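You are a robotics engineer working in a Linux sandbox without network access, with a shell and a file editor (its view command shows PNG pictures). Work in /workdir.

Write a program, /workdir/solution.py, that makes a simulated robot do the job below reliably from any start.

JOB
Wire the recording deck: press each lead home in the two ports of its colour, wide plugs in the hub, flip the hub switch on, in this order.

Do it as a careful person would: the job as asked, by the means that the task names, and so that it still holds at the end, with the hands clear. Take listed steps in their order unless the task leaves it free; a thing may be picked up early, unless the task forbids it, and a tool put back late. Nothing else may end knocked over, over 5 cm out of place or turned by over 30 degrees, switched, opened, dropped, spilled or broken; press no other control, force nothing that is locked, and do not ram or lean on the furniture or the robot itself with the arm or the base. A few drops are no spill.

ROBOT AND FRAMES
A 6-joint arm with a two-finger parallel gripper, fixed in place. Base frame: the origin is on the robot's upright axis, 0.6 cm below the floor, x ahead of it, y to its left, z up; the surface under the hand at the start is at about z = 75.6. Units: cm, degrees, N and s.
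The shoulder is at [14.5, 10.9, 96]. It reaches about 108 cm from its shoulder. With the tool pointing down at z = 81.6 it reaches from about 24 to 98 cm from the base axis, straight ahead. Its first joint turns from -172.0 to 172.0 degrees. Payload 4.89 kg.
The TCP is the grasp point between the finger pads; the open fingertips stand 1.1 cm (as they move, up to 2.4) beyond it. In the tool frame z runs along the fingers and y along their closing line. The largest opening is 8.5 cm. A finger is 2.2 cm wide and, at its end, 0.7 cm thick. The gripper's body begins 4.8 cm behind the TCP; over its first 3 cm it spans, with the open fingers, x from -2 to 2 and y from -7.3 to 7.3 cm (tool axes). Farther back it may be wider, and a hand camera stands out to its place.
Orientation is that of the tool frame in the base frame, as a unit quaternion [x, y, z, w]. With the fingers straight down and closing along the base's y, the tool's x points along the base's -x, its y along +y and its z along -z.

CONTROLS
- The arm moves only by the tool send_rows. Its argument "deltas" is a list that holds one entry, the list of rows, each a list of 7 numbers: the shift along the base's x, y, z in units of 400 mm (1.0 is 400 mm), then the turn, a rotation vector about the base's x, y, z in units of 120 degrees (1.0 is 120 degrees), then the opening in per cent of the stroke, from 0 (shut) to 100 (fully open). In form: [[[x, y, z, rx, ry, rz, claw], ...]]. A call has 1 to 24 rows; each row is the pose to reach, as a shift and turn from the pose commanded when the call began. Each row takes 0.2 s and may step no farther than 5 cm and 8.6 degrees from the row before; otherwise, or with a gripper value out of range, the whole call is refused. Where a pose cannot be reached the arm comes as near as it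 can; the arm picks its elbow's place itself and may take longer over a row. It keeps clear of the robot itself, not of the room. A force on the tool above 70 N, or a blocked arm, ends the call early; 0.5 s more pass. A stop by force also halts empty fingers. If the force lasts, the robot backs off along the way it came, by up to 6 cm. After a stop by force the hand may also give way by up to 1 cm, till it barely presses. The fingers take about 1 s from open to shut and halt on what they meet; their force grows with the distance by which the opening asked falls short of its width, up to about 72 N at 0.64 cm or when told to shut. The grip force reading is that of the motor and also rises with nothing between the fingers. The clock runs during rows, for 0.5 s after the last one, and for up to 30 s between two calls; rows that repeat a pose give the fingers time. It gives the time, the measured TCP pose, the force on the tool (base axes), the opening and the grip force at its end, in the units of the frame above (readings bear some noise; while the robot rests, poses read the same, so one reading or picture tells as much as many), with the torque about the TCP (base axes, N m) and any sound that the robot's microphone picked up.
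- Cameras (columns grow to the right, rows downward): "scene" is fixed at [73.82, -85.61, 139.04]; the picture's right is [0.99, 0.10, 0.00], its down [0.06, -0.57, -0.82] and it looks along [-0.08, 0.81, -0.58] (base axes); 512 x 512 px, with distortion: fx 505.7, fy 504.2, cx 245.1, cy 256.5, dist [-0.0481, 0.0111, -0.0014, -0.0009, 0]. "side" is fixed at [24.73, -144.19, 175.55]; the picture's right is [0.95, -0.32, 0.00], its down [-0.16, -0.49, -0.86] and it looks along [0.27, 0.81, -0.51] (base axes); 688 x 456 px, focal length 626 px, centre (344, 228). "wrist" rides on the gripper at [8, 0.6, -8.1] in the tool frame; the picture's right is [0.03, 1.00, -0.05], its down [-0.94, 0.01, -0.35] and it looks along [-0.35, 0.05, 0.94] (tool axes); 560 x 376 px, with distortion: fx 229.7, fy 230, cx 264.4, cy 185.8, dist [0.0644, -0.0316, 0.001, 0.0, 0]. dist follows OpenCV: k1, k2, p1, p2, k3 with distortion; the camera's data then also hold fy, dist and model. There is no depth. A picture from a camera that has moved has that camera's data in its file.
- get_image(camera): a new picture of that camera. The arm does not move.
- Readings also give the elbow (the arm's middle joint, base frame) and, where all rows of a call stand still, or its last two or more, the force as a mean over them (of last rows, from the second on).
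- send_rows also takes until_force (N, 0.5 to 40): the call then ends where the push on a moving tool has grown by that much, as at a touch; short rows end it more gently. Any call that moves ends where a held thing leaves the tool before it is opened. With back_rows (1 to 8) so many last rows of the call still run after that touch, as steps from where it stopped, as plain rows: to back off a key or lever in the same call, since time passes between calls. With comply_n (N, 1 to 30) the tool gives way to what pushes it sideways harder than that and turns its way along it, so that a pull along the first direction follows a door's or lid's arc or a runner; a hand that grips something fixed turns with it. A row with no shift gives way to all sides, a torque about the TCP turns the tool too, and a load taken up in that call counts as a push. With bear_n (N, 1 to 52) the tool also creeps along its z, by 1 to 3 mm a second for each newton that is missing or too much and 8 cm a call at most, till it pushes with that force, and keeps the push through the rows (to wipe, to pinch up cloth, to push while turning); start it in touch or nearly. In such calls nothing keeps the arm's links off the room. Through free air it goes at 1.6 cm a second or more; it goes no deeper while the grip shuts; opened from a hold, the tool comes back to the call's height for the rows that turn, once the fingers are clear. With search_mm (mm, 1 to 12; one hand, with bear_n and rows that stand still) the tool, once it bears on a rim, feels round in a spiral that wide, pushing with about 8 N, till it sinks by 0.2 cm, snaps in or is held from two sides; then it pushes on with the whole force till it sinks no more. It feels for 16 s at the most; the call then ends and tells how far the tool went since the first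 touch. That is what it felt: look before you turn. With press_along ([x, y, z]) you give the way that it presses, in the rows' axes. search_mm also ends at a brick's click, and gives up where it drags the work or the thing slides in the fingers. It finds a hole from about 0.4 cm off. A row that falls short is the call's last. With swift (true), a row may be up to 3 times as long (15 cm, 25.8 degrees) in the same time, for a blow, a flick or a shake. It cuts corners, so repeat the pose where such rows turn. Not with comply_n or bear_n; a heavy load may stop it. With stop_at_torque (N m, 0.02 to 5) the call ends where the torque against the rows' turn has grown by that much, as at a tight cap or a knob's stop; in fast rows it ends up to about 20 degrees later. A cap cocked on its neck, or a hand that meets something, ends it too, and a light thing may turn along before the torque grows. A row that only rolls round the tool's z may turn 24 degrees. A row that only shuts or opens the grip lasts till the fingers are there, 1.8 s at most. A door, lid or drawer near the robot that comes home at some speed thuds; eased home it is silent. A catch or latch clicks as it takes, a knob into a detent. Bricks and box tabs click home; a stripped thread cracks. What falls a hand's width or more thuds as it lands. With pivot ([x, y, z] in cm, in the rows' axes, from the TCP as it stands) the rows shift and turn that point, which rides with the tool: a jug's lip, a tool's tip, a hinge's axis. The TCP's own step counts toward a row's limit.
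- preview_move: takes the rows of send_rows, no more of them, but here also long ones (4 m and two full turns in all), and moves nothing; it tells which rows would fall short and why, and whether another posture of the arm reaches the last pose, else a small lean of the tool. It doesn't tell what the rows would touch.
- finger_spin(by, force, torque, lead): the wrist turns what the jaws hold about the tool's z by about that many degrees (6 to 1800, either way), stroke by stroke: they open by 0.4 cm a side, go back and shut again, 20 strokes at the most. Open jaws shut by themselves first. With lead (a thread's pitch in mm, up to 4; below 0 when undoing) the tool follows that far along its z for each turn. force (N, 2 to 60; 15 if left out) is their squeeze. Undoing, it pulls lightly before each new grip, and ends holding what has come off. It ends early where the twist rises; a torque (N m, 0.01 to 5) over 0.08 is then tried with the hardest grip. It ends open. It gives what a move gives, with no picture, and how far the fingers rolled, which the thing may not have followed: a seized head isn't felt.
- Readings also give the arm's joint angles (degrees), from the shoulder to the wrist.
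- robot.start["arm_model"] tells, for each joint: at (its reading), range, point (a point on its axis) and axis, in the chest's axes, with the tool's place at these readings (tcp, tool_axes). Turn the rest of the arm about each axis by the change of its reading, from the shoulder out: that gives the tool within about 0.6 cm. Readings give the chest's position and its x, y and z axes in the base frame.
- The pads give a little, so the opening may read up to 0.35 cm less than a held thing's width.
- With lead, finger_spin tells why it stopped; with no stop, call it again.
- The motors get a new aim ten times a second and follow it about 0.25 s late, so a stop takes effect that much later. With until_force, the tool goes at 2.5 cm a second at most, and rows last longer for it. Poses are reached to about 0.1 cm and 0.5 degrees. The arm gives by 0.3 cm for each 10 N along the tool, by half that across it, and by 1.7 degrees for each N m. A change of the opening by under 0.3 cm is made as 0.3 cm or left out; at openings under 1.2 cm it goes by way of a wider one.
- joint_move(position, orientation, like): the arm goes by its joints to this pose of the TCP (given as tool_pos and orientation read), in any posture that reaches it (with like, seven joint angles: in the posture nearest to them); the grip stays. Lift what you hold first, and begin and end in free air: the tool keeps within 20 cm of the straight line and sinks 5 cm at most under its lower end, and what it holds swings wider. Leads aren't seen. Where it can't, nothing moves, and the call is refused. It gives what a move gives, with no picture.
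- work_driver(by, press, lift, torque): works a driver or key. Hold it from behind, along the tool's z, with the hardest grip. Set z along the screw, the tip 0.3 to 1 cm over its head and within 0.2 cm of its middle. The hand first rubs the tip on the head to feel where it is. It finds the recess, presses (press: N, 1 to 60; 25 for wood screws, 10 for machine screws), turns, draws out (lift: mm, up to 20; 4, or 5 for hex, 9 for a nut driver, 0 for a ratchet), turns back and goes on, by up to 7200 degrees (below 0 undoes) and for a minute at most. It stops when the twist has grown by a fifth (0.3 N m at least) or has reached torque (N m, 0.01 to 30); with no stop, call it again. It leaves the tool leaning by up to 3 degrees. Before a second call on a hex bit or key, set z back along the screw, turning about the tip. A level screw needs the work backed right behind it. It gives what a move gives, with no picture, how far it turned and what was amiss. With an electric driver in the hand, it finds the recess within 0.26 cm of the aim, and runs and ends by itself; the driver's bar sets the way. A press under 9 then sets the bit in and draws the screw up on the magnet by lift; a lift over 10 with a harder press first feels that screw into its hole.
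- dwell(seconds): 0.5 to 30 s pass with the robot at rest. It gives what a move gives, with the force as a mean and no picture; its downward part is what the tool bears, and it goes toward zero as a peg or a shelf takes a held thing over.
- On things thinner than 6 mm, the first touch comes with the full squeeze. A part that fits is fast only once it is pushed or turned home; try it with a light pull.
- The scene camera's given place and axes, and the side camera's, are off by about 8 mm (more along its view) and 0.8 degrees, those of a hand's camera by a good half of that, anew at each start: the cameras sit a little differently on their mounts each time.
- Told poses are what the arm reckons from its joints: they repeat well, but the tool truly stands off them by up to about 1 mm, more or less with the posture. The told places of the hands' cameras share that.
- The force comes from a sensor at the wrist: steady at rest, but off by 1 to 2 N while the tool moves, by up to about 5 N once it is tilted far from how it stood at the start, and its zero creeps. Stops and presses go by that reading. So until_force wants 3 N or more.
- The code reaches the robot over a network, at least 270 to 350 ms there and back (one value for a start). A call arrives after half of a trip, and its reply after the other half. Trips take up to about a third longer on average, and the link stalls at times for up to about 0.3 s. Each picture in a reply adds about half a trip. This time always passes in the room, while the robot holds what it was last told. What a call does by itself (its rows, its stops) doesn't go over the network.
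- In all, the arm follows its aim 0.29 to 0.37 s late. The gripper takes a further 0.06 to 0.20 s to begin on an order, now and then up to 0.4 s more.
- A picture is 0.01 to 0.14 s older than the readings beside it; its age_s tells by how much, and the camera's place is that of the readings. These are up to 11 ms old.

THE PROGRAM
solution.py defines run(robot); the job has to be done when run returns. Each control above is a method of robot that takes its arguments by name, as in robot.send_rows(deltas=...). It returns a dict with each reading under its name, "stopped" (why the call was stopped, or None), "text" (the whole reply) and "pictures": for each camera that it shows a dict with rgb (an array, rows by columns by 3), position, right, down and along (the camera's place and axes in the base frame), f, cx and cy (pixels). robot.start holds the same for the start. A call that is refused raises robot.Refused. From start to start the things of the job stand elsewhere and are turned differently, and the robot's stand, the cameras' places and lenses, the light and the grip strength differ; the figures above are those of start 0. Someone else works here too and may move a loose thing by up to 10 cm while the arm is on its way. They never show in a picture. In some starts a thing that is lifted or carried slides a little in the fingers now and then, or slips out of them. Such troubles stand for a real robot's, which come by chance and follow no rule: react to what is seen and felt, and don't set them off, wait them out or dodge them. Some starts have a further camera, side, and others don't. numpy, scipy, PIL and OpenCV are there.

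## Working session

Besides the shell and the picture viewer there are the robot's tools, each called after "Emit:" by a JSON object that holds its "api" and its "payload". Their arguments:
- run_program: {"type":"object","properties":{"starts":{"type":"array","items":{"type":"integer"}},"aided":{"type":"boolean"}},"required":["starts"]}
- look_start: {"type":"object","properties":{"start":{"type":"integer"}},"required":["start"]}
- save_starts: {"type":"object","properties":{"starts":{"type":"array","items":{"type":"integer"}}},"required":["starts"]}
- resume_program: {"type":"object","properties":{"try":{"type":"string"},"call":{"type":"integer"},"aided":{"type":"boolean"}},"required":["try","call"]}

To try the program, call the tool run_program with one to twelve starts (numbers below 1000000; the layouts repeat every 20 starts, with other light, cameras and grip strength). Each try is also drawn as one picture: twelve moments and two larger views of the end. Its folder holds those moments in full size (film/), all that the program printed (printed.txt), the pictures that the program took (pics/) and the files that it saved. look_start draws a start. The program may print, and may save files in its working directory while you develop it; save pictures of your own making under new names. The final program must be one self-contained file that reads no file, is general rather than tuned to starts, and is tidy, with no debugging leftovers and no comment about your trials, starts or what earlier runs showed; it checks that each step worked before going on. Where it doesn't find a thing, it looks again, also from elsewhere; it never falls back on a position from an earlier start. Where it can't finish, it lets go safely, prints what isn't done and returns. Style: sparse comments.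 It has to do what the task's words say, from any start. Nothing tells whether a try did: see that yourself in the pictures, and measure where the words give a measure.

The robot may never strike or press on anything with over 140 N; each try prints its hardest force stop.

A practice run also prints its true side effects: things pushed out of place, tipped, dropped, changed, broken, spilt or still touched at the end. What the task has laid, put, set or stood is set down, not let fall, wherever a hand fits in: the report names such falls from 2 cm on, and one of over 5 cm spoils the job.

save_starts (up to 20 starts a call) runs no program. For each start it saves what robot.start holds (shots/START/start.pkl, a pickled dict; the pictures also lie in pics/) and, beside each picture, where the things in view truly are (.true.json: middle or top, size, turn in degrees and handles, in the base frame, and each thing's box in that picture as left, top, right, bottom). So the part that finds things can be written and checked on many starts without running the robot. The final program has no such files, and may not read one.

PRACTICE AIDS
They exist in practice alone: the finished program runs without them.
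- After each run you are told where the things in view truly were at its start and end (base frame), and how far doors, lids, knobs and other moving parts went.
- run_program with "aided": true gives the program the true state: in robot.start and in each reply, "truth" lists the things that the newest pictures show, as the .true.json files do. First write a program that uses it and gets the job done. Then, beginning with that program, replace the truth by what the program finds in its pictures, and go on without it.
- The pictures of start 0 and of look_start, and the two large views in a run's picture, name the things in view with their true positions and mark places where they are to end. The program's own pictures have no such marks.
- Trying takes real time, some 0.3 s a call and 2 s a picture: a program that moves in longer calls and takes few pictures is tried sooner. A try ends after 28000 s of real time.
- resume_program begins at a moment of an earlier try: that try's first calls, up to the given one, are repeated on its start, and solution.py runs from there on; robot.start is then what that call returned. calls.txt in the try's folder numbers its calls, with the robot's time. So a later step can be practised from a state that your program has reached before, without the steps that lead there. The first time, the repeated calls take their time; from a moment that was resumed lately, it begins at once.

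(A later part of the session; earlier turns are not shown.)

```bash
cd /workdir && cat src/g_job.py | tail -n +421
```

```text
        return bool(place)

    def tug(self, lead):
        """Draws an end that can't be made out or reached into the open, by its cord."""
        note(f'  -> tug {lead.colour}') #DEV
        place = self.pinch(lead, lambda points: 0.2 * abs(distance_to(lead.ends, points) - 5))
        if place:
            gripped = self.arm.pose
            end = lead.ends[distance_to(place.p[None], lead.ends).argmin()]
            for spot in free_spots(lead.colour, end, self.leads, self.tops, self.deck)[0]:
                tool = gripped.shifted(*(spot - end)[:2])
                if self.deck.fits(tool, PINCH_GAP):
                    self.carry(tool.shifted(z=CARRY_Z))
                    break
            self.lower(gripped.p[2] + 0.05)
        return bool(place)

    def advance(self, lead, piled):
        """Does the next step toward wiring this lead; True if it went as planned."""
        options, span = self.options(lead), self.deck.span(lead.colour)
        if not self.deck.begun(lead.colour) and self.shifts[lead.colour] < 4 + self.setbacks[lead.colour] / 2:
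            easy = sum(grasp.cost < 1 for *_, grasp in options) == 2
            awkward = bool(options) and options[0][0] > 1.8 and options[0][3].firm and self.deck.crossed(lead)
            if remote(lead.lane, span) > 0.5 or awkward or (piled and not easy and self.deck.open(span)):
                return self.relocate(lead, span.mean(), 8)
        if not options:
            return self.tug(lead)
        _, plug, port, grasp = options[0]
        note(f'  -> {plug.kind.name} {plug.colour} to {port.y:.1f}') #DEV
        if self.wire(plug, port, grasp):
            return True
        self.setbacks[port] += 1
        self.tried.append(grasp.tool)
        return False

    def step(self):
        leads = self.leads
        levels = np.array([self.levels[lead.colour] for lead in leads])
        efforts = np.array([1 + 0.5 * self.shifts[lead.colour] + (lead.cord[:, 1].max() > 28) for lead in leads])
        lead, berth = plan_work(leads, levels, efforts, self.deck)
        if berth is None:
            stack = stacking(np.array([other.lane for other in leads]), levels)
            done = self.advance(lead, stack[:, [other is lead for other in leads]].max() > 0.5)
        else:
            done = self.relocate(lead, berth, 2.5)
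        if done:
            self.levels[lead.colour] = max(self.levels.values(), default=0) + 1
        else:
            note('   FAILED') #DEV
            self.setbacks[lead.colour] += 1

    def wire_all(self):
        for _ in range(ROUNDS):
            views = self.overview()
            note(f'round {_} call {ncalls()} t {self.arm.reply["time"]:.0f} seated {len(self.deck.seated)} latched {self.arm.latched} slid {self.deck.slid:.1f}') #DEV
            keep_state(self) #DEV
            if not self.check_seats(views):
                continue
            in_sight = self.read_leads(views)
            show_round(self, views, self.plugs) #DEV
            if not self.deck.vacant:
                return True
            if _ >= DEV_ROUNDS: return False #DEV
            if not in_sight:
                self.read_leads(views + [read_colours(view) for view in self.look_from(WIDE_SEARCH)])
            if not self.leads:
                break
            self.step()
        return False

    def find_slider(self):
        """The middle of the red slider on top of the hub, or None."""
        cells = lattice(np.arange(1, 6.5, CELL), np.arange(-HUB_HALF, HUB_HALF, CELL), SLIDER_TOP - 0.2)
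        views = []
        for stations in ([(-3, y, 23) for y in (0, -12)], [(-6, y, 26) for y in (-6, 6)]):
            views += [read_colours(view) for view in self.look_from(stations)]
            blobs, count = ndimage.label(hull(views, cells, lambda v: v.member["red"]) > 0.5)
            sizes = np.bincount(blobs.ravel())[1:]
            if count and sizes.max() > 50:
                note('  slider', cells[blobs == sizes.argmax() + 1].mean(0), sizes) #DEV
                return cells[blobs == sizes.argmax() + 1].mean(0)
        return None

    def switch_on(self):
        arm = self.arm
        first = slider = self.find_slider()
        for force in (12, 25, 40):
            if slider is None:
                break
            beside = Pose((slider[0], slider[1] + 2.2, SLIDER_TOP - 1.2 + SHUT_REACH), attitude())
            arm.move(beside.shifted(z=4), gap=0, rest=5)
            arm.move(beside, step=0.5, until_force=5)
            arm.move(beside.shifted(y=first[1] - slider[1] - 5.5), step=0.2, until_force=force)
            note('  pushed', arm.pose.p - beside.p, arm.force, extra(arm.reply)) #DEV
            arm.move(arm.pose.shifted(y=0.6))
            slider = self.find_slider()
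            if slider is not None and first[1] - slider[1] > 2:
                return True
        return False


def read_ports(arm):
    """Surveys the deck from close by; its ports, or None unless all twelve are made out."""
    places, views = survey(arm)
    if len(places) != PORT_COUNT:
        return None
    middle = Pose((0, places[3:9, 1].mean(), 0))
    arm.frame = arm.frame * middle
    views = [read_colours(arm.place(view)) for view in views]
    ports = []
    for place in middle.inv()(places):
        colour = label_colour(views, place)
        ports.append(Port(colour, LEADS[colour][int(abs(place[1]) > HUB_HALF)], place[1]))
    return ports if len({(port.colour, abs(port.y) > HUB_HALF) for port in ports}) == PORT_COUNT else None


def locate(arm):
    """Sets the arm's frame on the deck and returns the ports, looking from elsewhere if need be."""
    for offset in ((0, 0, 0), (0, -8, -6), (-6, 6, -3), (6, 0, 4)):
        arm.move(arm.frame.inv() * arm.home * Pose(offset), rest=2, gap=STROKE)
        arm.frame = find_deck([arm.picture("scene"), arm.picture("wrist")])
        ports = read_ports(arm)
        if ports:
            return ports
        arm.mount_fix = Pose()
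    raise LookupError("the deck's ports could not be made out")


def run(robot):
    arm = Arm(robot)
    ports = locate(arm)
    job = Job(arm, Deck(arm.frame, ports))
    register(job) #DEV
    if job.wire_all():
        print("all seated; switch", job.switch_on())
    job.rise()
```

```bash
cd /workdir && cat src/b_deck.py src/d_ports.py src/dev.py
```

```text
def warmth(view):
    rgb = cv2.GaussianBlur(view.rgb, (0, 0), 0.8) + 8
    return np.clip(np.log((rgb[..., 0] + rgb[..., 1]) / (2 * rgb[..., 2])), -0.1, 0.7)


def deck_outline(margin):
    """Points just off the plate's near side and its two ends, from the plate's middle."""
    hx, hy = DECK_SIZE[0] / 2, DECK_SIZE[1] / 2
    xs, ys = np.arange(1 - hx, hx - 7), np.arange(1 - hy, hy)
    return np.vstack([lattice(-hx - margin, ys, 0), lattice(xs, hy + margin, 0),
                      lattice(xs, -hy - margin, 0)])


def find_deck(views):
    """The grey plate on the wooden table, as a rough deck frame."""
    axis = np.arange(-130.0, 130.0)
    tops = [sample(warmth(v), v.project(lattice(axis, axis, TABLE_Z + DECK_THICK)), np.nan)
            for v in views]
    best = (-1, None)
    for yaw in np.arange(-180, 180, 2.0):
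        turned = lattice(np.arange(10.0, 130), np.arange(-110.0, 110), 0) @ rot("z", yaw).T
        score = 0
        for top in tops:
            image = sample(top, turned[..., 1::-1] - axis[0], np.nan)
            across = np.nan_to_num(np.clip(np.roll(image, 1, 0) - np.roll(image, -1, 0), -0.3, 0.3))
            along = np.nan_to_num(np.clip(np.roll(image, 1, 1) - np.roll(image, -1, 1), -0.3, 0.3))
            across = np.roll(cv2.blur(across, (int(DECK_SIZE[1]), 3)), int(DECK_SIZE[0] / 2), 0)
            along = np.roll(cv2.blur(along, (3, int(DECK_SIZE[0]) - 6)), 3, 0)
            half = int(DECK_SIZE[1] / 2)
            score = score + 2 * across + np.roll(along, half, 1) - np.roll(along, -half, 1)
        peak = np.unravel_index(np.argmax(score), score.shape)
        if score[peak] > best[0]:
            best = (score[peak], np.array([*turned[peak][:2], yaw]))

    maps = [warmth(v) for v in views]

    def contrast(guess, margin):
        plate = Pose((*guess[:2], TABLE_Z + DECK_THICK), rot("z", guess[2]))
        steps = [sample(m, v.project(plate(deck_outline(margin))), np.nan)
                 - sample(m, v.project(plate(deck_outline(-margin))), np.nan)
                 for v, m in zip(views, maps)]
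        return np.nan_to_num(np.clip(steps, -0.3, 0.3)).mean()

    guess = best[1]
    for step in (1.0, 1.0, 0.5, 0.5, 0.25):
        trials = guess + step * lattice(*[(0, -1, 1)] * 3).reshape(-1, 3)
        guess = max(trials, key=lambda t: contrast(t, 1.5) + contrast(t, 0.6))
    plate = Pose((*guess[:2], TABLE_Z + DECK_THICK), rot("z", guess[2]))
    return plate * Pose((FACE_FROM_MIDDLE, 0, 0))


LABEL_SIZE = (2.6, 2.8)
PORT_Z = 2.4
PORT_COUNT = 12
PAD_HALF = 1.1
PAD_THICK = 0.72


def tip_reach(gap):
    """How far the fingertips stand beyond the TCP at this opening."""
    return np.interp(gap, (0, 1.2, 2.6, 4.0, 6.0, STROKE), (2.42, 2.41, 2.34, 2.21, 1.87, 1.1))


def finger_boxes(gap):
    """The fingers as boxes (low corner, high corner) in the tool frame."""
    tip, half = tip_reach(gap), gap / 2
    one = np.array([[(-PAD_HALF, half, tip - 3.8), (PAD_HALF, half + PAD_THICK, tip)],
                    [(-0.8, half + 0.5, tip - 4.0), (0.8, half + 1.45, tip - 1.3)],
                    [(-1.95, half + 0.2, tip - 9.0), (1.95, half + 1.9, tip - 3.8)],
                    [(-1.4, half + 1.0, tip - 9.0), (1.4, half + 4.2, tip - 4.4)]])
    return np.concatenate([one, one * (1, -1, 1)])


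def mask_fingers(view, tool, gap):
    clear = np.ones(view.rgb.shape[:2], np.uint8)
    for low, high in finger_boxes(gap):
        corners = view.project(tool(lattice(*zip(low, high)).reshape(-1, 3)))
        cv2.fillConvexPoly(clear, cv2.convexHull(np.round(corners).astype(np.int32)), 0)
    view.clear = clear.astype(np.float32)


def seen(view, points, margin=0):
    clear = view.clear
    if margin:
        clear = cv2.erode(clear, np.ones((2 * margin + 1,) * 2, np.uint8))
    return sample(clear, view.project(points)) > 0.99


def label_response(view, face):
    """How much each place of the face (1 mm cells, y by z) looks like the middle of a label."""
    uv = view.project(face)
    image = np.log(sample(view.rgb, uv) + 12)
    hy, hz = (int(round(5 * s)) for s in LABEL_SIZE)
    upright, level = cv2.blur(image, (2 * hz - 7, 1)), cv2.blur(image, (1, 2 * hy - 7))

    def ring(out):
        return np.array([np.roll(upright, s * (hy + out), 0) for s in (1, -1)]
                        + [np.roll(level, s * (hz + out), 1) for s in (1, -1)])

    inner = ring(-4)
    fill = inner.mean(0)
    drop = np.abs(fill - ring(1)).max(-1)
    uneven = np.abs(inner - fill).max(-1).mean(0)
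    response = np.clip(0.5 * drop.min(0) + 0.5 * np.minimum(drop, 0.6).mean(0) - uneven, 0, 0.5)
    sight = face - view.pose.p
    facing = sight[..., 0] > 0.45 * np.linalg.norm(sight, axis=-1)
    clear = cv2.blur(sample(view.clear, uv), (2 * hz, 2 * hy)) > 0.97
    return np.where(clear & facing, response, np.nan)


def labels_on(views, plane):
    """The most label-like places in one level row on this plane, and their strengths."""
    face = plane(lattice(0, np.arange(-36, 36, 0.1), np.arange(-2.0, 6.8, 0.1)))
    maps = np.array([label_response(v, face) for v in views])
    spread = np.array([cv2.GaussianBlur(np.nan_to_num(m), (0, 0), 1.5) for m in maps])
    mean = spread.sum(0) / np.maximum(np.isfinite(maps).sum(0), 2)
    row = np.argmax((mean ** 2).sum(0))
    line = mean[:, max(row - 2, 0):row + 3].max(1)
    line[:20] = line[-20:] = 0
    peaks = np.flatnonzero((line == ndimage.maximum_filter1d(line, 55)) & (line > 0.03))
    peaks = np.sort(peaks[np.argsort(-line[peaks])[:PORT_COUNT]])
    return face[peaks, row], line[peaks]


def find_labels(views):
    """The clearest labels, from the plane on which all the views agree."""
    def trial(x, yaw):
        places, strengths = labels_on(views, Pose((x, 0, 0), rot("z", yaw)))
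        return strengths.sum(), x, yaw, places[strengths > 0.4 * strengths.max(initial=0)]

    best = max((trial(x, 0) for x in np.arange(-5, 5.1, 1.0)), key=lambda t: t[0])
    for step in (0.8, 0.4):
        best = max((trial(best[1] + step * i, best[2] + 1.5 * step * j)
                    for i in (-1, 0, 1) for j in (-1, 0, 1)), key=lambda t: t[0])
    return best[3]


def label_sights(view, port):
    """Where a label's edges are mirror images: a list of (pixel, direction in which it holds)."""
    sight = port - view.pose.p
    if sight[0] < 0.5 * np.linalg.norm(sight):
        return []
    face = port + lattice(0, np.arange(-30, 31) / 10, np.arange(-30, 31) / 10)
    response = cv2.GaussianBlur(np.nan_to_num(label_response(view, face)), (0, 0), 1)[17:-17, 17:-17]
    port = face[17:-17, 17:-17].reshape(-1, 3)[response.argmax()]
    if response.max() < 0.06 or not seen(view, port + lattice(0, (-1.7, 0, 1.7), (-1.8, 0, 1.8)), 6).all():
        return []
    middle, out, along = port.copy(), np.arange(-0.7, 0.701, 0.02), np.linspace(-0.9, 0.9, 19)
    clean = {}
    for reach in (10, 5, 3):
        for axis, half in ((1, LABEL_SIZE[0] / 2), (2, LABEL_SIZE[1] / 2)):
            slopes = []
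            for side in (1, -1):
                points = np.zeros((len(out), len(along), 3))
                points[..., axis], points[..., 3 - axis] = side * (half + out[:, None]), along
                profile = sample(view.rgb, view.project(middle + points)).mean(1)
                slopes.append(ndimage.gaussian_filter1d(profile, 1.5, axis=0, order=1))
            window = np.exp(-0.5 * ((out[:, None] - 0.05) / 0.22) ** 4)
            shifts = np.arange(-reach, reach + 1)
            one = np.array([np.roll(slopes[0], -s, 0) * window for s in shifts])
            two = np.array([np.roll(slopes[1], s, 0) * window for s in shifts])
            match = (one * two).sum((1, 2))
            likeness = match / np.sqrt((one ** 2).sum((1, 2)) * (two ** 2).sum((1, 2)) + 1e-9)
            k = int(np.clip(np.argmax(match), 1, len(shifts) - 2))
            a, b, c = match[k - 1:k + 2]
            middle[axis] += 0.02 * (shifts[k] + np.clip(0.5 * (a - c) / min(a - 2 * b + c, -1e-9), -1, 1))
            clean[axis] = likeness[k] > 0.87
    if not clean[1]:
        return []
    if not clean[2]:
        middle[2] = port[2]
    pixel = view.project(middle)
    lines = [view.project(middle + 0.1 * np.eye(3)[3 - axis]) - pixel for axis in clean if clean[axis]]
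    return [(*pixel, *np.array([-line[1], line[0]]) / np.linalg.norm(line)) for line in lines]


def adjust(views, ports, fix):
    """Fits the ports and the error of the camera's mount to all sightings of the labels."""
    told = [v.pose * fix.inv() for v in views]
    sights = [np.array([(k, *sight) for k, port in enumerate(ports) for sight in label_sights(v, port)])
              .reshape(-1, 5) for v in views]
    which = [s[:, 0].astype(int) for s in sights]
    count = len(ports)

    def unpack(x):
        row = Pose((x[6], 0, x[7]), rotvec((x[8], 0, x[9])))
        places = row(lattice(0, x[10:10 + count], PORT_Z))
        return Pose(x[:3], rotvec(x[3:6])), row, places, x[10 + count:].reshape(-1, 3)

    def misses(x):
        mount, _, places, wobble = unpack(x)
        return np.concatenate([
            ((v.project(places[k], (t * mount).shifted(*w)) - s[:, 1:3]) * s[:, 3:]).sum(1)
            for v, t, k, s, w in zip(views, told, which, sights, wobble)])

    def residuals(x):
        return np.concatenate([misses(x) / 0.15, x[:3] / 0.5, x[3:6] / 0.012, [x[8] / 0.003],
                               x[10:10 + count] - ports[:, 1], x[10 + count:] / 0.02])

    slope, x0 = np.polyfit(ports[:, 1], ports[:, 0], 1)
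    start = np.r_[fix.p, Rotation.from_matrix(fix.R).as_rotvec(), x0, ports[:, 2].mean() - PORT_Z,
                  0, -slope, ports[:, 1], np.zeros(3 * len(views))]
    x = least_squares(residuals, start, loss="soft_l1", x_scale="jac", max_nfev=40).x
    fix, row, places, _ = unpack(x)
    sightings = np.bincount(np.concatenate(which)[abs(misses(x)) < 0.5], minlength=count) #DEV
    note('  adjust', fix.p, sightings, len(misses(x)) - sightings.sum(), np.median(abs(misses(x))).round(3), abs(unpack(x)[3]).max().round(2)) #DEV
    return row, row.inv()(places), fix


def survey(arm):
    """Sets the arm's frame on the deck, calibrates its camera and returns the ports and views."""
    def tour(stations):
        for x, y, z, *angles in stations:
            arm.move(Pose((x, y, z), attitude(*angles)), rest=2)
            views.append(arm.look())

    def refine(ports):
        if len(ports) < 4:
            return ports
        row, ports, arm.mount_fix = adjust(views, ports, arm.mount_fix)
        arm.frame = arm.frame * row
        for view in views:
            arm.place(view)
        return ports

    views = []
    tour([(-16, y, 17, 0, 20) for y in (-16, 0, 16)])
    ports = refine(find_labels(views))
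    if len(ports) < 4:
        return ports, views
    tour([(-7, 20, 8, 0, 12), (-7, 20, 7, 25, 28), (-8, 12, 9, -25, 25, 15), (-7, 8, 7, 0, 12),
          (-7, 0, 7, 35, 25), (-8, -2, 9, -35, 25, -20), (-7, -8, 7, 0, 12), (-8, -14, 9, 30, 25, 20),
          (-8, -24, 8, -25, 25), (-7, -24, 8, 0, 12)])
    refine(refine(ports))
    return refine(labels_on(views[3:], Pose())[0]), views


def deck_shift(views, places):
    """How far the deck has slid from its frame, and how many sightings of its labels agree."""
    xs, ys = np.arange(-4.5, 4.6, 0.3), np.arange(-35, 35, 0.1)
    faces = [lattice(x, ys, PORT_Z + np.arange(-18, 19) / 10) for x in xs]
    likeness = np.float32([sum(np.nan_to_num(label_response(view, face))[:, 16:21].max(1) for view in views)
                           for face in faces])
    trials = lattice(np.arange(-4, 4.1, 0.2), np.arange(-5, 5.1, 0.2), np.arange(-0.12, 0.121, 0.006)).reshape(-1, 3)
    spots = np.stack([(trials[:, 1:2] + places[:, 1] - ys[0]) / 0.1,
                      (trials[:, :1] - trials[:, 2:] * places[:, 1] - xs[0]) / 0.3], -1)
    guess = trials[sample(likeness, spots).sum(1).argmax()]

    def moved(x):
        return Pose((*x[:2], 0), rotvec((0, 0, x[2])))

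    sights = [(view, place, np.array(sight)) for view in views for place in places
              for sight in label_sights(view, moved(guess)(place))]

    def residuals(x):
        misses = [(view.project(moved(x)(place)) - sight[:2]) @ sight[2:] for view, place, sight in sights]
        return np.r_[np.array(misses) / 0.2, (x - guess) / (0.3, 0.3, 0.015)]

    x = least_squares(residuals, guess, loss="cauchy", x_scale="jac").x
    note('  shift', guess * (1, 1, 27), x * (1, 1, 27), len(sights), (abs(residuals(x)[:-3]) < 2.5).sum()) #DEV
    return moved(x), np.sum(abs(residuals(x)[:-3]) < 2.5)


import pickle as _pk, traceback as _tb
from PIL import Image as _Im
np.set_printoptions(precision=2, suppress=True, linewidth=200)
DEV_ROUNDS = 28
_D = {'notes': None, 'job': None, 'robot': None, 'save': True}
def note(*a):
    if _D['notes'] is None: _D['notes'] = open('notes.txt', 'w')
    print(*a, file=_D['notes'], flush=True)
class Logger:
    def __init__(s, robot):
        s._r = robot; s.start = robot.start; s.Refused = robot.Refused; s.log = [('start', {}, robot.start)]; s.truth = []
    def __getattr__(s, name):
        def call(**kw):
            r = getattr(s._r, name)(**kw)
            q = dict(r)
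            if r.get('pictures'):
                q['pictures'] = {c: {**p, 'rgb': cv2.imencode('.png', np.asarray(p['rgb'], np.uint8))[1]} for c, p in r['pictures'].items()}
                s.truth = r.get('truth', [])
            else: q.pop('truth', None)
            s.log.append((name, kw, q))
            return r
        return call
def ncalls(): return len(_D['robot'].log) - 1
def register(job):
    _D['job'] = job; a = job.arm
    note('frame', a.frame.p, round(a.frame.yaw, 1), a.mount.p, ' '.join(f'{p.colour[0]}{p.y:.2f}' for p in job.deck.ports))
def extra(r, n=60):
    return [l[:n] for l in r['text'].split('\n') if not l.startswith(('chest', 'elbow', 'joint', 'time', 'tool_pos', 'orient', 'force', 'mean f', 'wrist_t', 'opening', 'gripper_f'))] or ''
def _true(plug):
    F = _D['job'].arm.frame
    T = [(F.inv() * Pose(t['centre'], rot('z', t['yaw'] + 90)) * Pose((2.1 - t['size'][2] / 2, 0, 0)), t['tilt']) for t in _D['robot'].truth if t['name'] == f'{plug.kind.name} {plug.colour} plug']
    if not T: return ''
    P, tilt = min(T, key=lambda t: np.linalg.norm(t[0].p - plug.pose.p))
    return f'true {plug.pose.inv()(P.p)} {wrap(P.yaw - plug.pose.yaw):.0f} tilt {tilt}'
def _draw(v, plugs, s):
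    im = cv2.resize(np.clip(v.balanced * 70, 0, 255).astype(np.uint8), None, fx=s, fy=s, interpolation=cv2.INTER_CUBIC)
    for p in plugs:
        for q in (v.project(p.pose(silhouette(p, v)[0])) + .5) * s - .5: cv2.circle(im, tuple(np.round(q).astype(int).tolist()), 0, (255, 0, 255), -1)
    return im
def _crop(im, q, name):
    if _D['save']: _Im.fromarray(cv2.getRectSubPix(im, (300, 300), (float(q[0]), float(q[1])))).save(f'd{ncalls():04d}_{name}.jpg', quality=90)
def show_grasp(job, plug, g, v):
    t = flat(plug.pose).inv() * g.tool
    note('   grasp', f'cost {g.cost:.2f} firm {g.firm} body {g.on_body} gap {g.gap:.2f}', t((0, 0, SHUT_REACH)), f'skew {heading(t):.0f} lean {np.degrees(np.arcsin(-g.tool.R[2, 0])):.0f} z {plug.pose.p[2]:.2f}', _true(plug))
    im = _draw(v, [plug], 2)
    for s in (1, -1):
        c = g.tool([(x, s * (g.gap / 2 + y), SHUT_REACH) for x, y in ((-1.1, 0), (1.1, 0), (1.1, .72), (-1.1, .72))])
        cv2.polylines(im, [np.round(v.project(c) * 2).astype(np.int32)], True, (0, 255, 255))
    _crop(im, v.project(plug.pose((-1, 0, 0))) * 2, 'grasp')
def show_pinch(tool, v):
    im = _draw(v, [], 2)
    for s in (1, -1):
        c = tool([(x, s * (PINCH_GAP / 2 + y), SHUT_REACH) for x, y in ((-1.1, 0), (1.1, 0), (1.1, .72), (-1.1, .72))])
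        cv2.polylines(im, [np.round(v.project(c) * 2).astype(np.int32)], True, (0, 255, 255))
    _crop(im, v.project(tool((0, 0, SHUT_REACH))) * 2, 'grasp')
def keep_state(job):
    a, d = job.arm, job.deck
    _D.setdefault('frames', []).append((ncalls(), a.frame.p, a.frame.R, [k for k, p in enumerate(d.ports) if p in d.seated]))
    _D.setdefault('levels', {})[ncalls()] = dict(job.levels), dict(job.shifts)
    if _D['save']: _pk.dump({'fix': (a.mount_fix.p, a.mount_fix.R), 'told': (a.told_mount.p, a.told_mount.R), 'ports': [(p.colour, p.y) for p in d.ports], 'frames': _D['frames'], 'levels': _D['levels']}, open('cal.pkl', 'wb'))
def show_held(job, plug, hold, fit, v):
    d = (job.arm.pose * hold).inv() * fit.pose
    note('   held', d.p, f'pitch {Rotation.from_matrix(d.R).as_rotvec(degrees=True)[1]:.1f} score {fit.score:.2f} kept {plug.score:.2f}', _true(fit))
    _crop(_draw(v, [fit], 3), v.project(fit.pose.p) * 3, 'held')
def show_round(job, views, plugs):
    cells = lattice(np.arange(-31, 3, .1), np.arange(-44, 36, .1), 0.5); tot = 0; wt = 1e-12
    for v in views:
        px = v.project(cells); s = cells - v.pose.p; w = (sample(v.clear, px) > .99) * (s[..., 2] ** 2 / (s ** 2).sum(-1)) ** 25
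        tot = tot + sample(v.balanced, px) * w[..., None]; wt = wt + w[..., None]
    im = np.clip(tot / wt * 70, 0, 255).astype(np.uint8)
    for p in plugs:
        c = p.pose([(x * 1.3, y * p.kind.half_width, 0) for x, y in ((-1, -1), (1, -1), (1.8, 0), (1, 1), (-1, 1))])
        cv2.polylines(im, [np.round((c[:, 1::-1] + (44, 31)) * 10).astype(np.int32)], True, (255, 0, 255))
    cv2.putText(im, f'call {ncalls()}', (5, 15), 0, .5, (255, 255, 255))
    if _D['save']: _Im.fromarray(im).save(f'd{ncalls():04d}_round.jpg', quality=90)
_run = run
def run(robot):
    _D['robot'] = robot = Logger(robot)
    try: _run(robot)
    except Exception: note(_tb.format_exc()); print('EXC')
    finally:
        if _D['save']: _pk.dump(robot.log, open('log.pkl', 'wb'))
```

```bash
cd /workdir && cat src/e_plugs.py
```

```text
Kind = namedtuple("Kind", "name half_width half_height rounding tip tip_half_width")
WIDE = Kind("wide", 0.85, 0.45, 0.15, 1.0, 0.6)
NARROW = Kind("narrow", 0.65, 0.45, 0.15, 0.8, 0.42)
JACK = Kind("round", 0.6, 0.55, 0.33, 1.5, 0.18)
BARREL = Kind("round", 0.6, 0.55, 0.33, 1.0, 0.25)
LEADS = {"red": (WIDE, NARROW), "orange": (JACK, JACK), "yellow": (WIDE, NARROW),
         "green": (WIDE, NARROW), "blue": (BARREL, BARREL), "white": (WIDE, NARROW)}
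HUES = {"red": (-35, 13), "orange": (13, 34), "yellow": (34, 68), "green": (90, 165),
        "blue": (195, 250)}
BODY_HALF = 1.3
SLEEVE_END = -2.1

# A plug's frame lies in the middle of its body, x toward its metal tip.
Plug = namedtuple("Plug", "colour kind pose score")
Port = namedtuple("Port", "colour kind y")
# A lead's lane is the range of y that it takes up in front of the ports.
Lead = namedtuple("Lead", "colour plugs ends cord lane")


def seat(port):
    return Pose((-BODY_HALF - 0.05, port.y, PORT_Z))


def on_ground(points):
    """The points of the plate, or of the table beside it, that lie under these."""
    x, y, _ = np.moveaxis(points, -1, 0)
    beside = (abs(y) > DECK_SIZE[1] / 2 + 0.2) | (x < -FACE_FROM_MIDDLE - DECK_SIZE[0] / 2)
    return np.stack([x, y, -DECK_THICK * beside], -1)


def flat(pose):
    return Pose(on_ground(pose.p), rot("z", pose.yaw))


def ramp(values, low, high):
    return np.clip((values - low) / (high - low), 0, 1)


def paint(view, points, mask=None):
    """Marks the convex outline of these points in a mask of the view's size."""
    mask = np.zeros(view.rgb.shape[:2], np.uint8) if mask is None else mask
    pixels = np.clip(view.project(points).reshape(-1, 2), -2000, 2000)
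    return cv2.fillConvexPoly(mask, cv2.convexHull(np.round(pixels * 4).astype(np.int32)), 1, shift=2)


def background(image, size):
    small = np.clip(image * 50, 0, 255).astype(np.uint8)[::4, ::4]
    return cv2.resize(cv2.medianBlur(small, size), image.shape[1::-1]).astype(np.float32) / 50


def table_colour(view):
    rim = deck_outline(1.2) - (FACE_FROM_MIDDLE, 0, DECK_THICK)
    rim = rim[seen(view, rim)]
    return np.median(sample(view.balanced, view.project(rim)), 0) if len(rim) else np.ones(3)


def read_colours(view):
    """Adds to the view, for each colour, how surely (member) and strongly (tint) pixels show it."""
    hx, hy = DECK_SIZE[0] / 2 + FACE_FROM_MIDDLE - 1.5, DECK_SIZE[1] / 2 - 0.7
    plate = lattice(np.linspace(-hx, 0, 28), np.linspace(-hy, hy, 64), 0).reshape(-1, 3)
    plate = plate[(plate - view.pose.p) @ view.pose.R[:, 2] > 1]
    on_plate = paint(view, plate) > 0
    rgb = cv2.GaussianBlur(view.rgb, (0, 0), 0.6) + 1
    bare = on_plate & (view.clear > 0)
    view.balanced = rgb = rgb / np.median(rgb[bare][::7], 0)
    hue = (cv2.cvtColor(rgb, cv2.COLOR_RGB2HSV)[..., 0] + 60) % 360 - 60
    high, low = rgb.max(-1), rgb.min(-1)
    vivid = (high - low) / np.sqrt(high + 0.1)

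    shade = rgb / high[..., None]
    table = table_colour(view)
    around = background(np.where(on_plate[..., None], table, rgb), 11) + 0.01
    away = np.minimum(*(np.abs(shade - tone / tone.max(-1, keepdims=True)).max(-1) for tone in (table, around)))
    inside = paint(view, np.vstack([plate, plate + (5, 0, 0)])) > 0
    unlike_table = np.where(inside, 1, ramp(away, 0.1, 0.2)).astype(np.float32)

    view.member, view.tint = {}, {}
    for colour, (first, last) in HUES.items():
        level = 0.25 if colour == "green" else 0.4
        in_band = ramp(hue, first - 3, first + 3) * ramp(hue, last + 3, last - 3)
        view.member[colour] = in_band * ramp(vivid, 0.7 * level, 1.3 * level) * unlike_table
        view.tint[colour] = in_band * (high - low)
    window = np.ones((int(3.6 * view.focal[0] / max(view.pose.p[2] - 3, 8)),) * 2, np.uint8)
    ground = np.maximum(background(np.where(bare, low, 1), 31), cv2.morphologyEx(low, cv2.MORPH_OPEN, window))
    pale = ramp(low / high, 0.64, 0.76)
    view.member["white"] = ramp(low / np.maximum(ground, 0.7), 1.35, 1.85) * pale * unlike_table
    view.tint["white"] = low
    view.lead = np.clip(sum(view.member.values()), 0, 1)
    strength = np.where(view.member["white"] > 0.1, low - ground, high - low)
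    view.thin = view.lead * ramp(strength / (cv2.dilate(strength, np.ones((5, 5))) + 1e-3), 0.35, 0.6)
    view.free = view.clear
    return view


def label_colour(views, place):
    """The colour of the label at this place, from the view that faces it best."""
    spots = place + lattice(0, (-0.9, 0, 0.9), (-0.9, 0.9)).reshape(-1, 3)
    views = [v for v in views if seen(v, spots, 4).all()]
    views.sort(key=lambda v: np.linalg.norm(v.pose.p - place))
    rgb = np.median([sample(v.balanced, v.project(spots)) for v in views[:3]], (0, 1))
    hue, saturation, _ = cv2.cvtColor(np.float32([[rgb]]), cv2.COLOR_RGB2HSV)[0, 0]
    if saturation < 0.37:
        return "white"
    hue = (hue + 60) % 360 - 60
    return min(HUES, key=lambda colour: max(HUES[colour][0] - hue, hue - HUES[colour][1]))


def box(x0, x1, half_y, half_z):
    return lattice((x0, x1), (-half_y, half_y), (-half_z, half_z)).reshape(-1, 3)


def plug_parts(kind, grow=0.0):
    """Corners of the body, the sleeve with the start of the cord, and the metal tip."""
    return (box(-BODY_HALF - grow, BODY_HALF + grow, kind.half_width + grow, kind.half_height + grow),
            box(SLEEVE_END - 0.5, -BODY_HALF, 0.33 + grow, 0.3 + grow),
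            box(BODY_HALF, BODY_HALF + kind.tip + grow, kind.tip_half_width + grow, 0.22 + grow))


def within(pixels, corners):
    hull = cv2.convexHull(corners.astype(np.float32))[:, 0]
    edge, arm = np.roll(hull, -1, 0) - hull, pixels[:, None] - hull
    side = edge[:, 0] * arm[..., 1] - edge[:, 1] * arm[..., 0]
    return (side >= 0).all(1) | (side <= 0).all(1)


def silhouette(plug, view):
    """Points on the plug's outline in this view and their outward normals, in its own frame."""
    kind, pose = plug.kind, plug.pose
    eye = pose.inv()(view.pose.p)
    core = plug_parts(kind, -kind.rounding)[0]
    ring = core[cv2.convexHull(view.project(pose(core)).astype(np.float32), returnPoints=False)[:, 0]]
    edges = np.roll(ring, -1, 0) - ring
    normals = np.cross(edges, ring - eye)
    spans = np.linalg.norm(normals, axis=1)
    normals *= (np.sign((normals * ring).sum(1)) / spans)[:, None]
    counts = np.round(spans / np.linalg.norm(eye) / 0.15).astype(int)
    index = np.repeat(np.arange(len(ring)), counts)
    share = np.concatenate([(np.arange(n) + 0.5) / max(n, 1) for n in counts])[:, None]
    normals = normals[index]
    points = ring[index] + share * edges[index] + kind.rounding * normals

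    body, sleeve = (view.project(pose(part)) for part in plug_parts(kind, 0.05)[:2])
    beyond = view.project(pose(points + 0.1 * normals))
    keep = ~within(beyond, sleeve)
    flank = np.cross((1, 0, 0), eye) / np.hypot(*eye[1:])
    flanks = np.repeat([flank, -flank], 4, 0)
    xs = np.tile(np.linspace(-1.55, -2.0, 4), 2)[:, None]
    cone = xs * (1, 0, 0) + (0.36 + 0.11 * (xs + BODY_HALF)) * flanks
    shown = ~within(view.project(pose(cone + 0.1 * flanks)), body)
    return np.vstack([points[keep], cone[shown]]), np.vstack([normals[keep], flanks[shown]])


def find_edges(plug, view, reach):
    """Outline points with the pixels where the plug's colour ends, the normals and what is visible."""
    points, normals = silhouette(plug, view)
    pixels = view.project(plug.pose(points))
    outward = (view.project(plug.pose(points + 0.05 * normals)) - pixels) / 0.05
    scale = np.linalg.norm(outward, axis=1, keepdims=True)
    outward /= scale
    span = max(reach * scale.mean(), 2.0)
    steps = np.arange(-span - 3, span + 3.01, 0.25)
    line = pixels[:, None] + steps[:, None] * outward[:, None]
    tint = sample(view.tint[plug.colour], line)
    fall = -ndimage.gaussian_filter1d(tint, 2, axis=1, order=1, mode="nearest") * 4
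    inner, outer = np.roll(tint, 7, 1), np.roll(tint, -10, 1)
    if plug.colour == "white":
        ends = outer < inner * np.where(np.roll(sample(view.member["white"], line), -10, 1) < 0.5, 0.85, 0.7)
    else:
        member = sample(view.member[plug.colour], line)
        ends = (np.roll(member, 6, 1) > 0.5) & (outer < 0.5 * inner)
        fall *= 1 - 0.8 * np.roll(member, -12, 1)
    merit = fall * ends * (np.abs(steps) <= span) * np.exp(-0.5 * (steps / span) ** 2)
    merit *= (fall >= np.roll(fall, 1, 1)) & (fall > np.roll(fall, -1, 1))
    best, rows = merit.argmax(1), np.arange(len(points))
    visible = sample(view.free, pixels) > 0.9
    found = visible & (merit[rows, best] > 0.025)
    return points[found], line[rows, best][found], outward[found], visible.sum()


def fit_plug(plug, views, prior, spread, reaches=(0.3, 0.2, 0.12)):
    """Fits the plug to its outlines near a prior pose (spread: cm and degrees in its own axes).

    The score of the result is the share of the visible outline that was met."""
    spread = np.r_[spread[:3], np.radians(spread[3:])]
    start = prior.inv() * plug.pose
    x = np.r_[start.p, cv2.Rodrigues(start.R)[0].ravel()]
    for reach in reaches:
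        edges = [find_edges(plug, view, reach) for view in views]

        def misses(x):
            pose = prior * Pose(x[:3], rotvec(x[3:]))
            return np.concatenate([((view.project(pose(points)) - pixels) * outward).sum(1)
                                   for view, (points, pixels, outward, _) in zip(views, edges)])

        first = misses(x)
        slopes = np.array([misses(x + 1e-3 * e) - first for e in np.eye(6)]).T / 1e-3
        change = np.zeros(6)
        for scale in (reach * 8, reach * 5, 0.5):
            weights = 1 / (1 + ((first + slopes @ change) / scale) ** 2) / 0.8 ** 2
            change = -np.linalg.solve(slopes.T * weights @ slopes + np.diag(spread ** -2.0),
                                      slopes.T * weights @ first + x / spread ** 2)
        x = x + change
        met = np.exp(-0.5 * ((first + slopes @ change) / 0.8) ** 2).sum()
        plug = plug._replace(pose=prior * Pose(x[:3], rotvec(x[3:])),
                             score=met / (sum(e[3] for e in edges) + 5))
    return plug


def coverage(plug, views, points):
    """How well these points of the plug show its colour; other leads in front count by half."""
    total = weight = 0
    for view in views:
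        pixels = view.project(plug.pose(points))
        own, free = sample(view.member[plug.colour], pixels), sample(view.free, pixels)
        hidden = sample(view.lead, pixels) - own
        total += (free * (own + 0.1 * hidden)).sum()
        weight += (free * (1 - 0.7 * hidden)).sum()
    return (total + 0.5) / (weight + 1)


def body_points(kind):
    return lattice(np.linspace(-1.1, 1.1, 7), np.linspace(-1, 1, 5) * (kind.half_width - 0.15),
                   kind.half_height - 0.2).reshape(-1, 3)


def refine_lying(plug, views):
    """Refines a plug that lies on the deck and scores how well it explains the views."""
    views = [v for v in views if seen(v, plug.pose(body_points(plug.kind))).mean() > 0.5]
    if not views:
        return plug._replace(score=0.0)
    plug = fit_plug(plug, views, flat(plug.pose).shifted(z=plug.kind.half_height), (0.5, 0.5, 0.1, 4, 4, 15))
    body = coverage(plug, views, body_points(plug.kind))
    sleeve = coverage(plug, views, lattice(np.linspace(-1.5, -2.5, 6), 0, 0))
    ahead = coverage(plug, views, lattice(BODY_HALF + plug.kind.tip + np.linspace(0.3, 0.9, 4), 0, 0))
    level = flat(plug.pose).shifted(z=plug.kind.half_height)
    if plug.pose.p[2] < level.p[2] + 0.2:
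        plug = plug._replace(pose=level)
    around = coverage(plug, views, lattice((-2, -1, 0, 1), (-1.3, 1.3), 0).reshape(-1, 3))
    score = (0.3 + 0.7 * plug.score) * body * (0.4 + 0.6 * sleeve) * (1 - 0.15 * ahead) * (1 - 0.7 * around ** 3)
    return plug._replace(score=score)


CELL = 0.1
MAP_X, MAP_Y = np.arange(-34, 0.01, CELL), np.arange(-46, 36.01, CELL)


def on_map(image, points):
    return sample(image, (points[..., 1::-1] - (MAP_Y[0], MAP_X[0])) / CELL)


def top_maps(views):
    """For each colour, the deck seen from above; the steepest views count most."""
    cells = on_ground(lattice(MAP_X, MAP_Y, 0)) + (0, 0, 0.6)
    sums = {colour: [0, 1e-4] for colour in LEADS}
    for view in views:
        pixels, sight = view.project(cells), cells - view.pose.p
        weight = sample(view.free, pixels) * (sight[..., 2] ** 2 / (sight ** 2).sum(-1)) ** 3
        lead = sample(view.lead, pixels)
        for colour, pair in sums.items():
            own = sample(view.member[colour], pixels)
            pair[0] += weight * (own + 0.04 * (lead - own))
            pair[1] += weight * (1 - 0.85 * (lead - own))
    return {colour: (total / weight).astype(np.float32) for colour, (total, weight) in sums.items()}


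def plug_guesses(top, colour, kind):
    """The poses at which a template of body and sleeve matches a top map best."""
    i, j = np.nonzero(cv2.blur(top, (9, 9))[::2, ::2] > 0.6)
    spots = on_ground(lattice(MAP_X, MAP_Y, 0)[2 * i, 2 * j]) + (0, 0, kind.half_height)
    spots = spots[on_map(cv2.blur(top, (61, 61)), spots) < 0.6]
    w = kind.half_width
    zones = [(1.0, lattice(np.linspace(-1.15, 1.15, 6), (0.15 - w, 0, w - 0.15), 0)),
             (0.4, lattice((-1.6, -1.9, -2.2, -2.5), 0, 0)),
             (-0.3, lattice((-1, -0.35, 0.35, 1), (-w - 0.3, w + 0.3), 0)),
             (-0.2, lattice((-1.75, -2.1), (-0.7, 0.7), 0)),
             (-0.2, lattice((1.7, BODY_HALF + kind.tip + 0.4), (0.1 - w, 0, w - 0.1), 0))]
    yaws = np.arange(-180, 180, 10)
    turns = rot("z", yaws[:, None])
    scores = np.zeros((len(spots), len(yaws)))
    for weight, zone in zones if len(spots) else ():
        turned = np.einsum("aij,kj->aki", turns, zone.reshape(-1, 3))
        scores += weight * on_map(top, spots[:, None, None] + turned).mean(-1)
    guesses = []
    while len(guesses) < 6 and scores.max(initial=0) > 0.6:
        k, a = np.unravel_index(scores.argmax(), scores.shape)
        if len(guesses) > 1 and scores[k, a] < 0.75 * guesses[1].score:
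            break
        guesses.append(Plug(colour, kind, Pose(spots[k], turns[a]), scores[k, a]))
        scores[np.ix_(np.linalg.norm(spots - spots[k], axis=1) < 0.85, abs(wrap(yaws - yaws[a])) < 45)] = 0
    return guesses


def overlap(one, two):
    inside = np.abs(two.pose.inv()(one.pose(body_points(one.kind))))
    return np.mean((inside[:, 0] < BODY_HALF) & (inside[:, 1] < two.kind.half_width))


def find_plugs(views, tops, ports):
    """The loose plugs that belong into these ports, as far as the views show them."""
    plugs = []
    for colour in LEADS:
        kinds = [port.kind for port in ports if port.colour == colour]
        found = {}
        for kind in set(kinds):
            fits = [refine_lying(guess, views) for guess in plug_guesses(tops[colour], colour, kind)]
            found[kind] = [plug for plug in fits if plug.score > 0.35] + [None]

        def worth(choice):
            clash = len(choice) == 2 and max(overlap(*choice), overlap(*choice[::-1]))
            return sum(plug.score - 0.25 for plug in choice) - 1.5 * clash

        choices = [[plug for plug in pick if plug] for pick in product(*(found[k] for k in kinds))]
        plugs += max(choices, key=worth)
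    return plugs


def distance_to(places, points):
    return cKDTree(places[:, :2]).query(points[..., :2])[0]


def find_lead(colour, top, plugs):
    """A lead as its top map shows it, or None; thick places stand in for plugs that weren't found."""
    cells = lattice(MAP_X, MAP_Y, 0.3)
    cord = (top > 0.4) & (cv2.blur(top, (45, 45)) < 0.6)
    pieces = ndimage.label(cv2.dilate(np.uint8(cord), np.ones((15, 15))))[0]
    sizes = np.bincount(pieces[cord & (cells[..., 0] > -26)], minlength=1)
    if sizes.max() < 200:
        return None
    cord &= np.isin(pieces, np.flatnonzero(sizes > 0.25 * sizes.max()))
    plugs = [plug for plug in plugs if plug.colour == colour]
    thickness = cv2.blur(np.float32(cord), (13, 13))
    ends = [plug.pose.p for plug in plugs] or cells[thickness > 0.9 * thickness.max()]
    ys = np.r_[cells[cord & (cells[..., 0] > -16)][:, 1], np.array(ends)[:, 1]]
    return Lead(colour, plugs, np.array(ends), cells[cord][::3], np.percentile(ys, (1, 99)))
```

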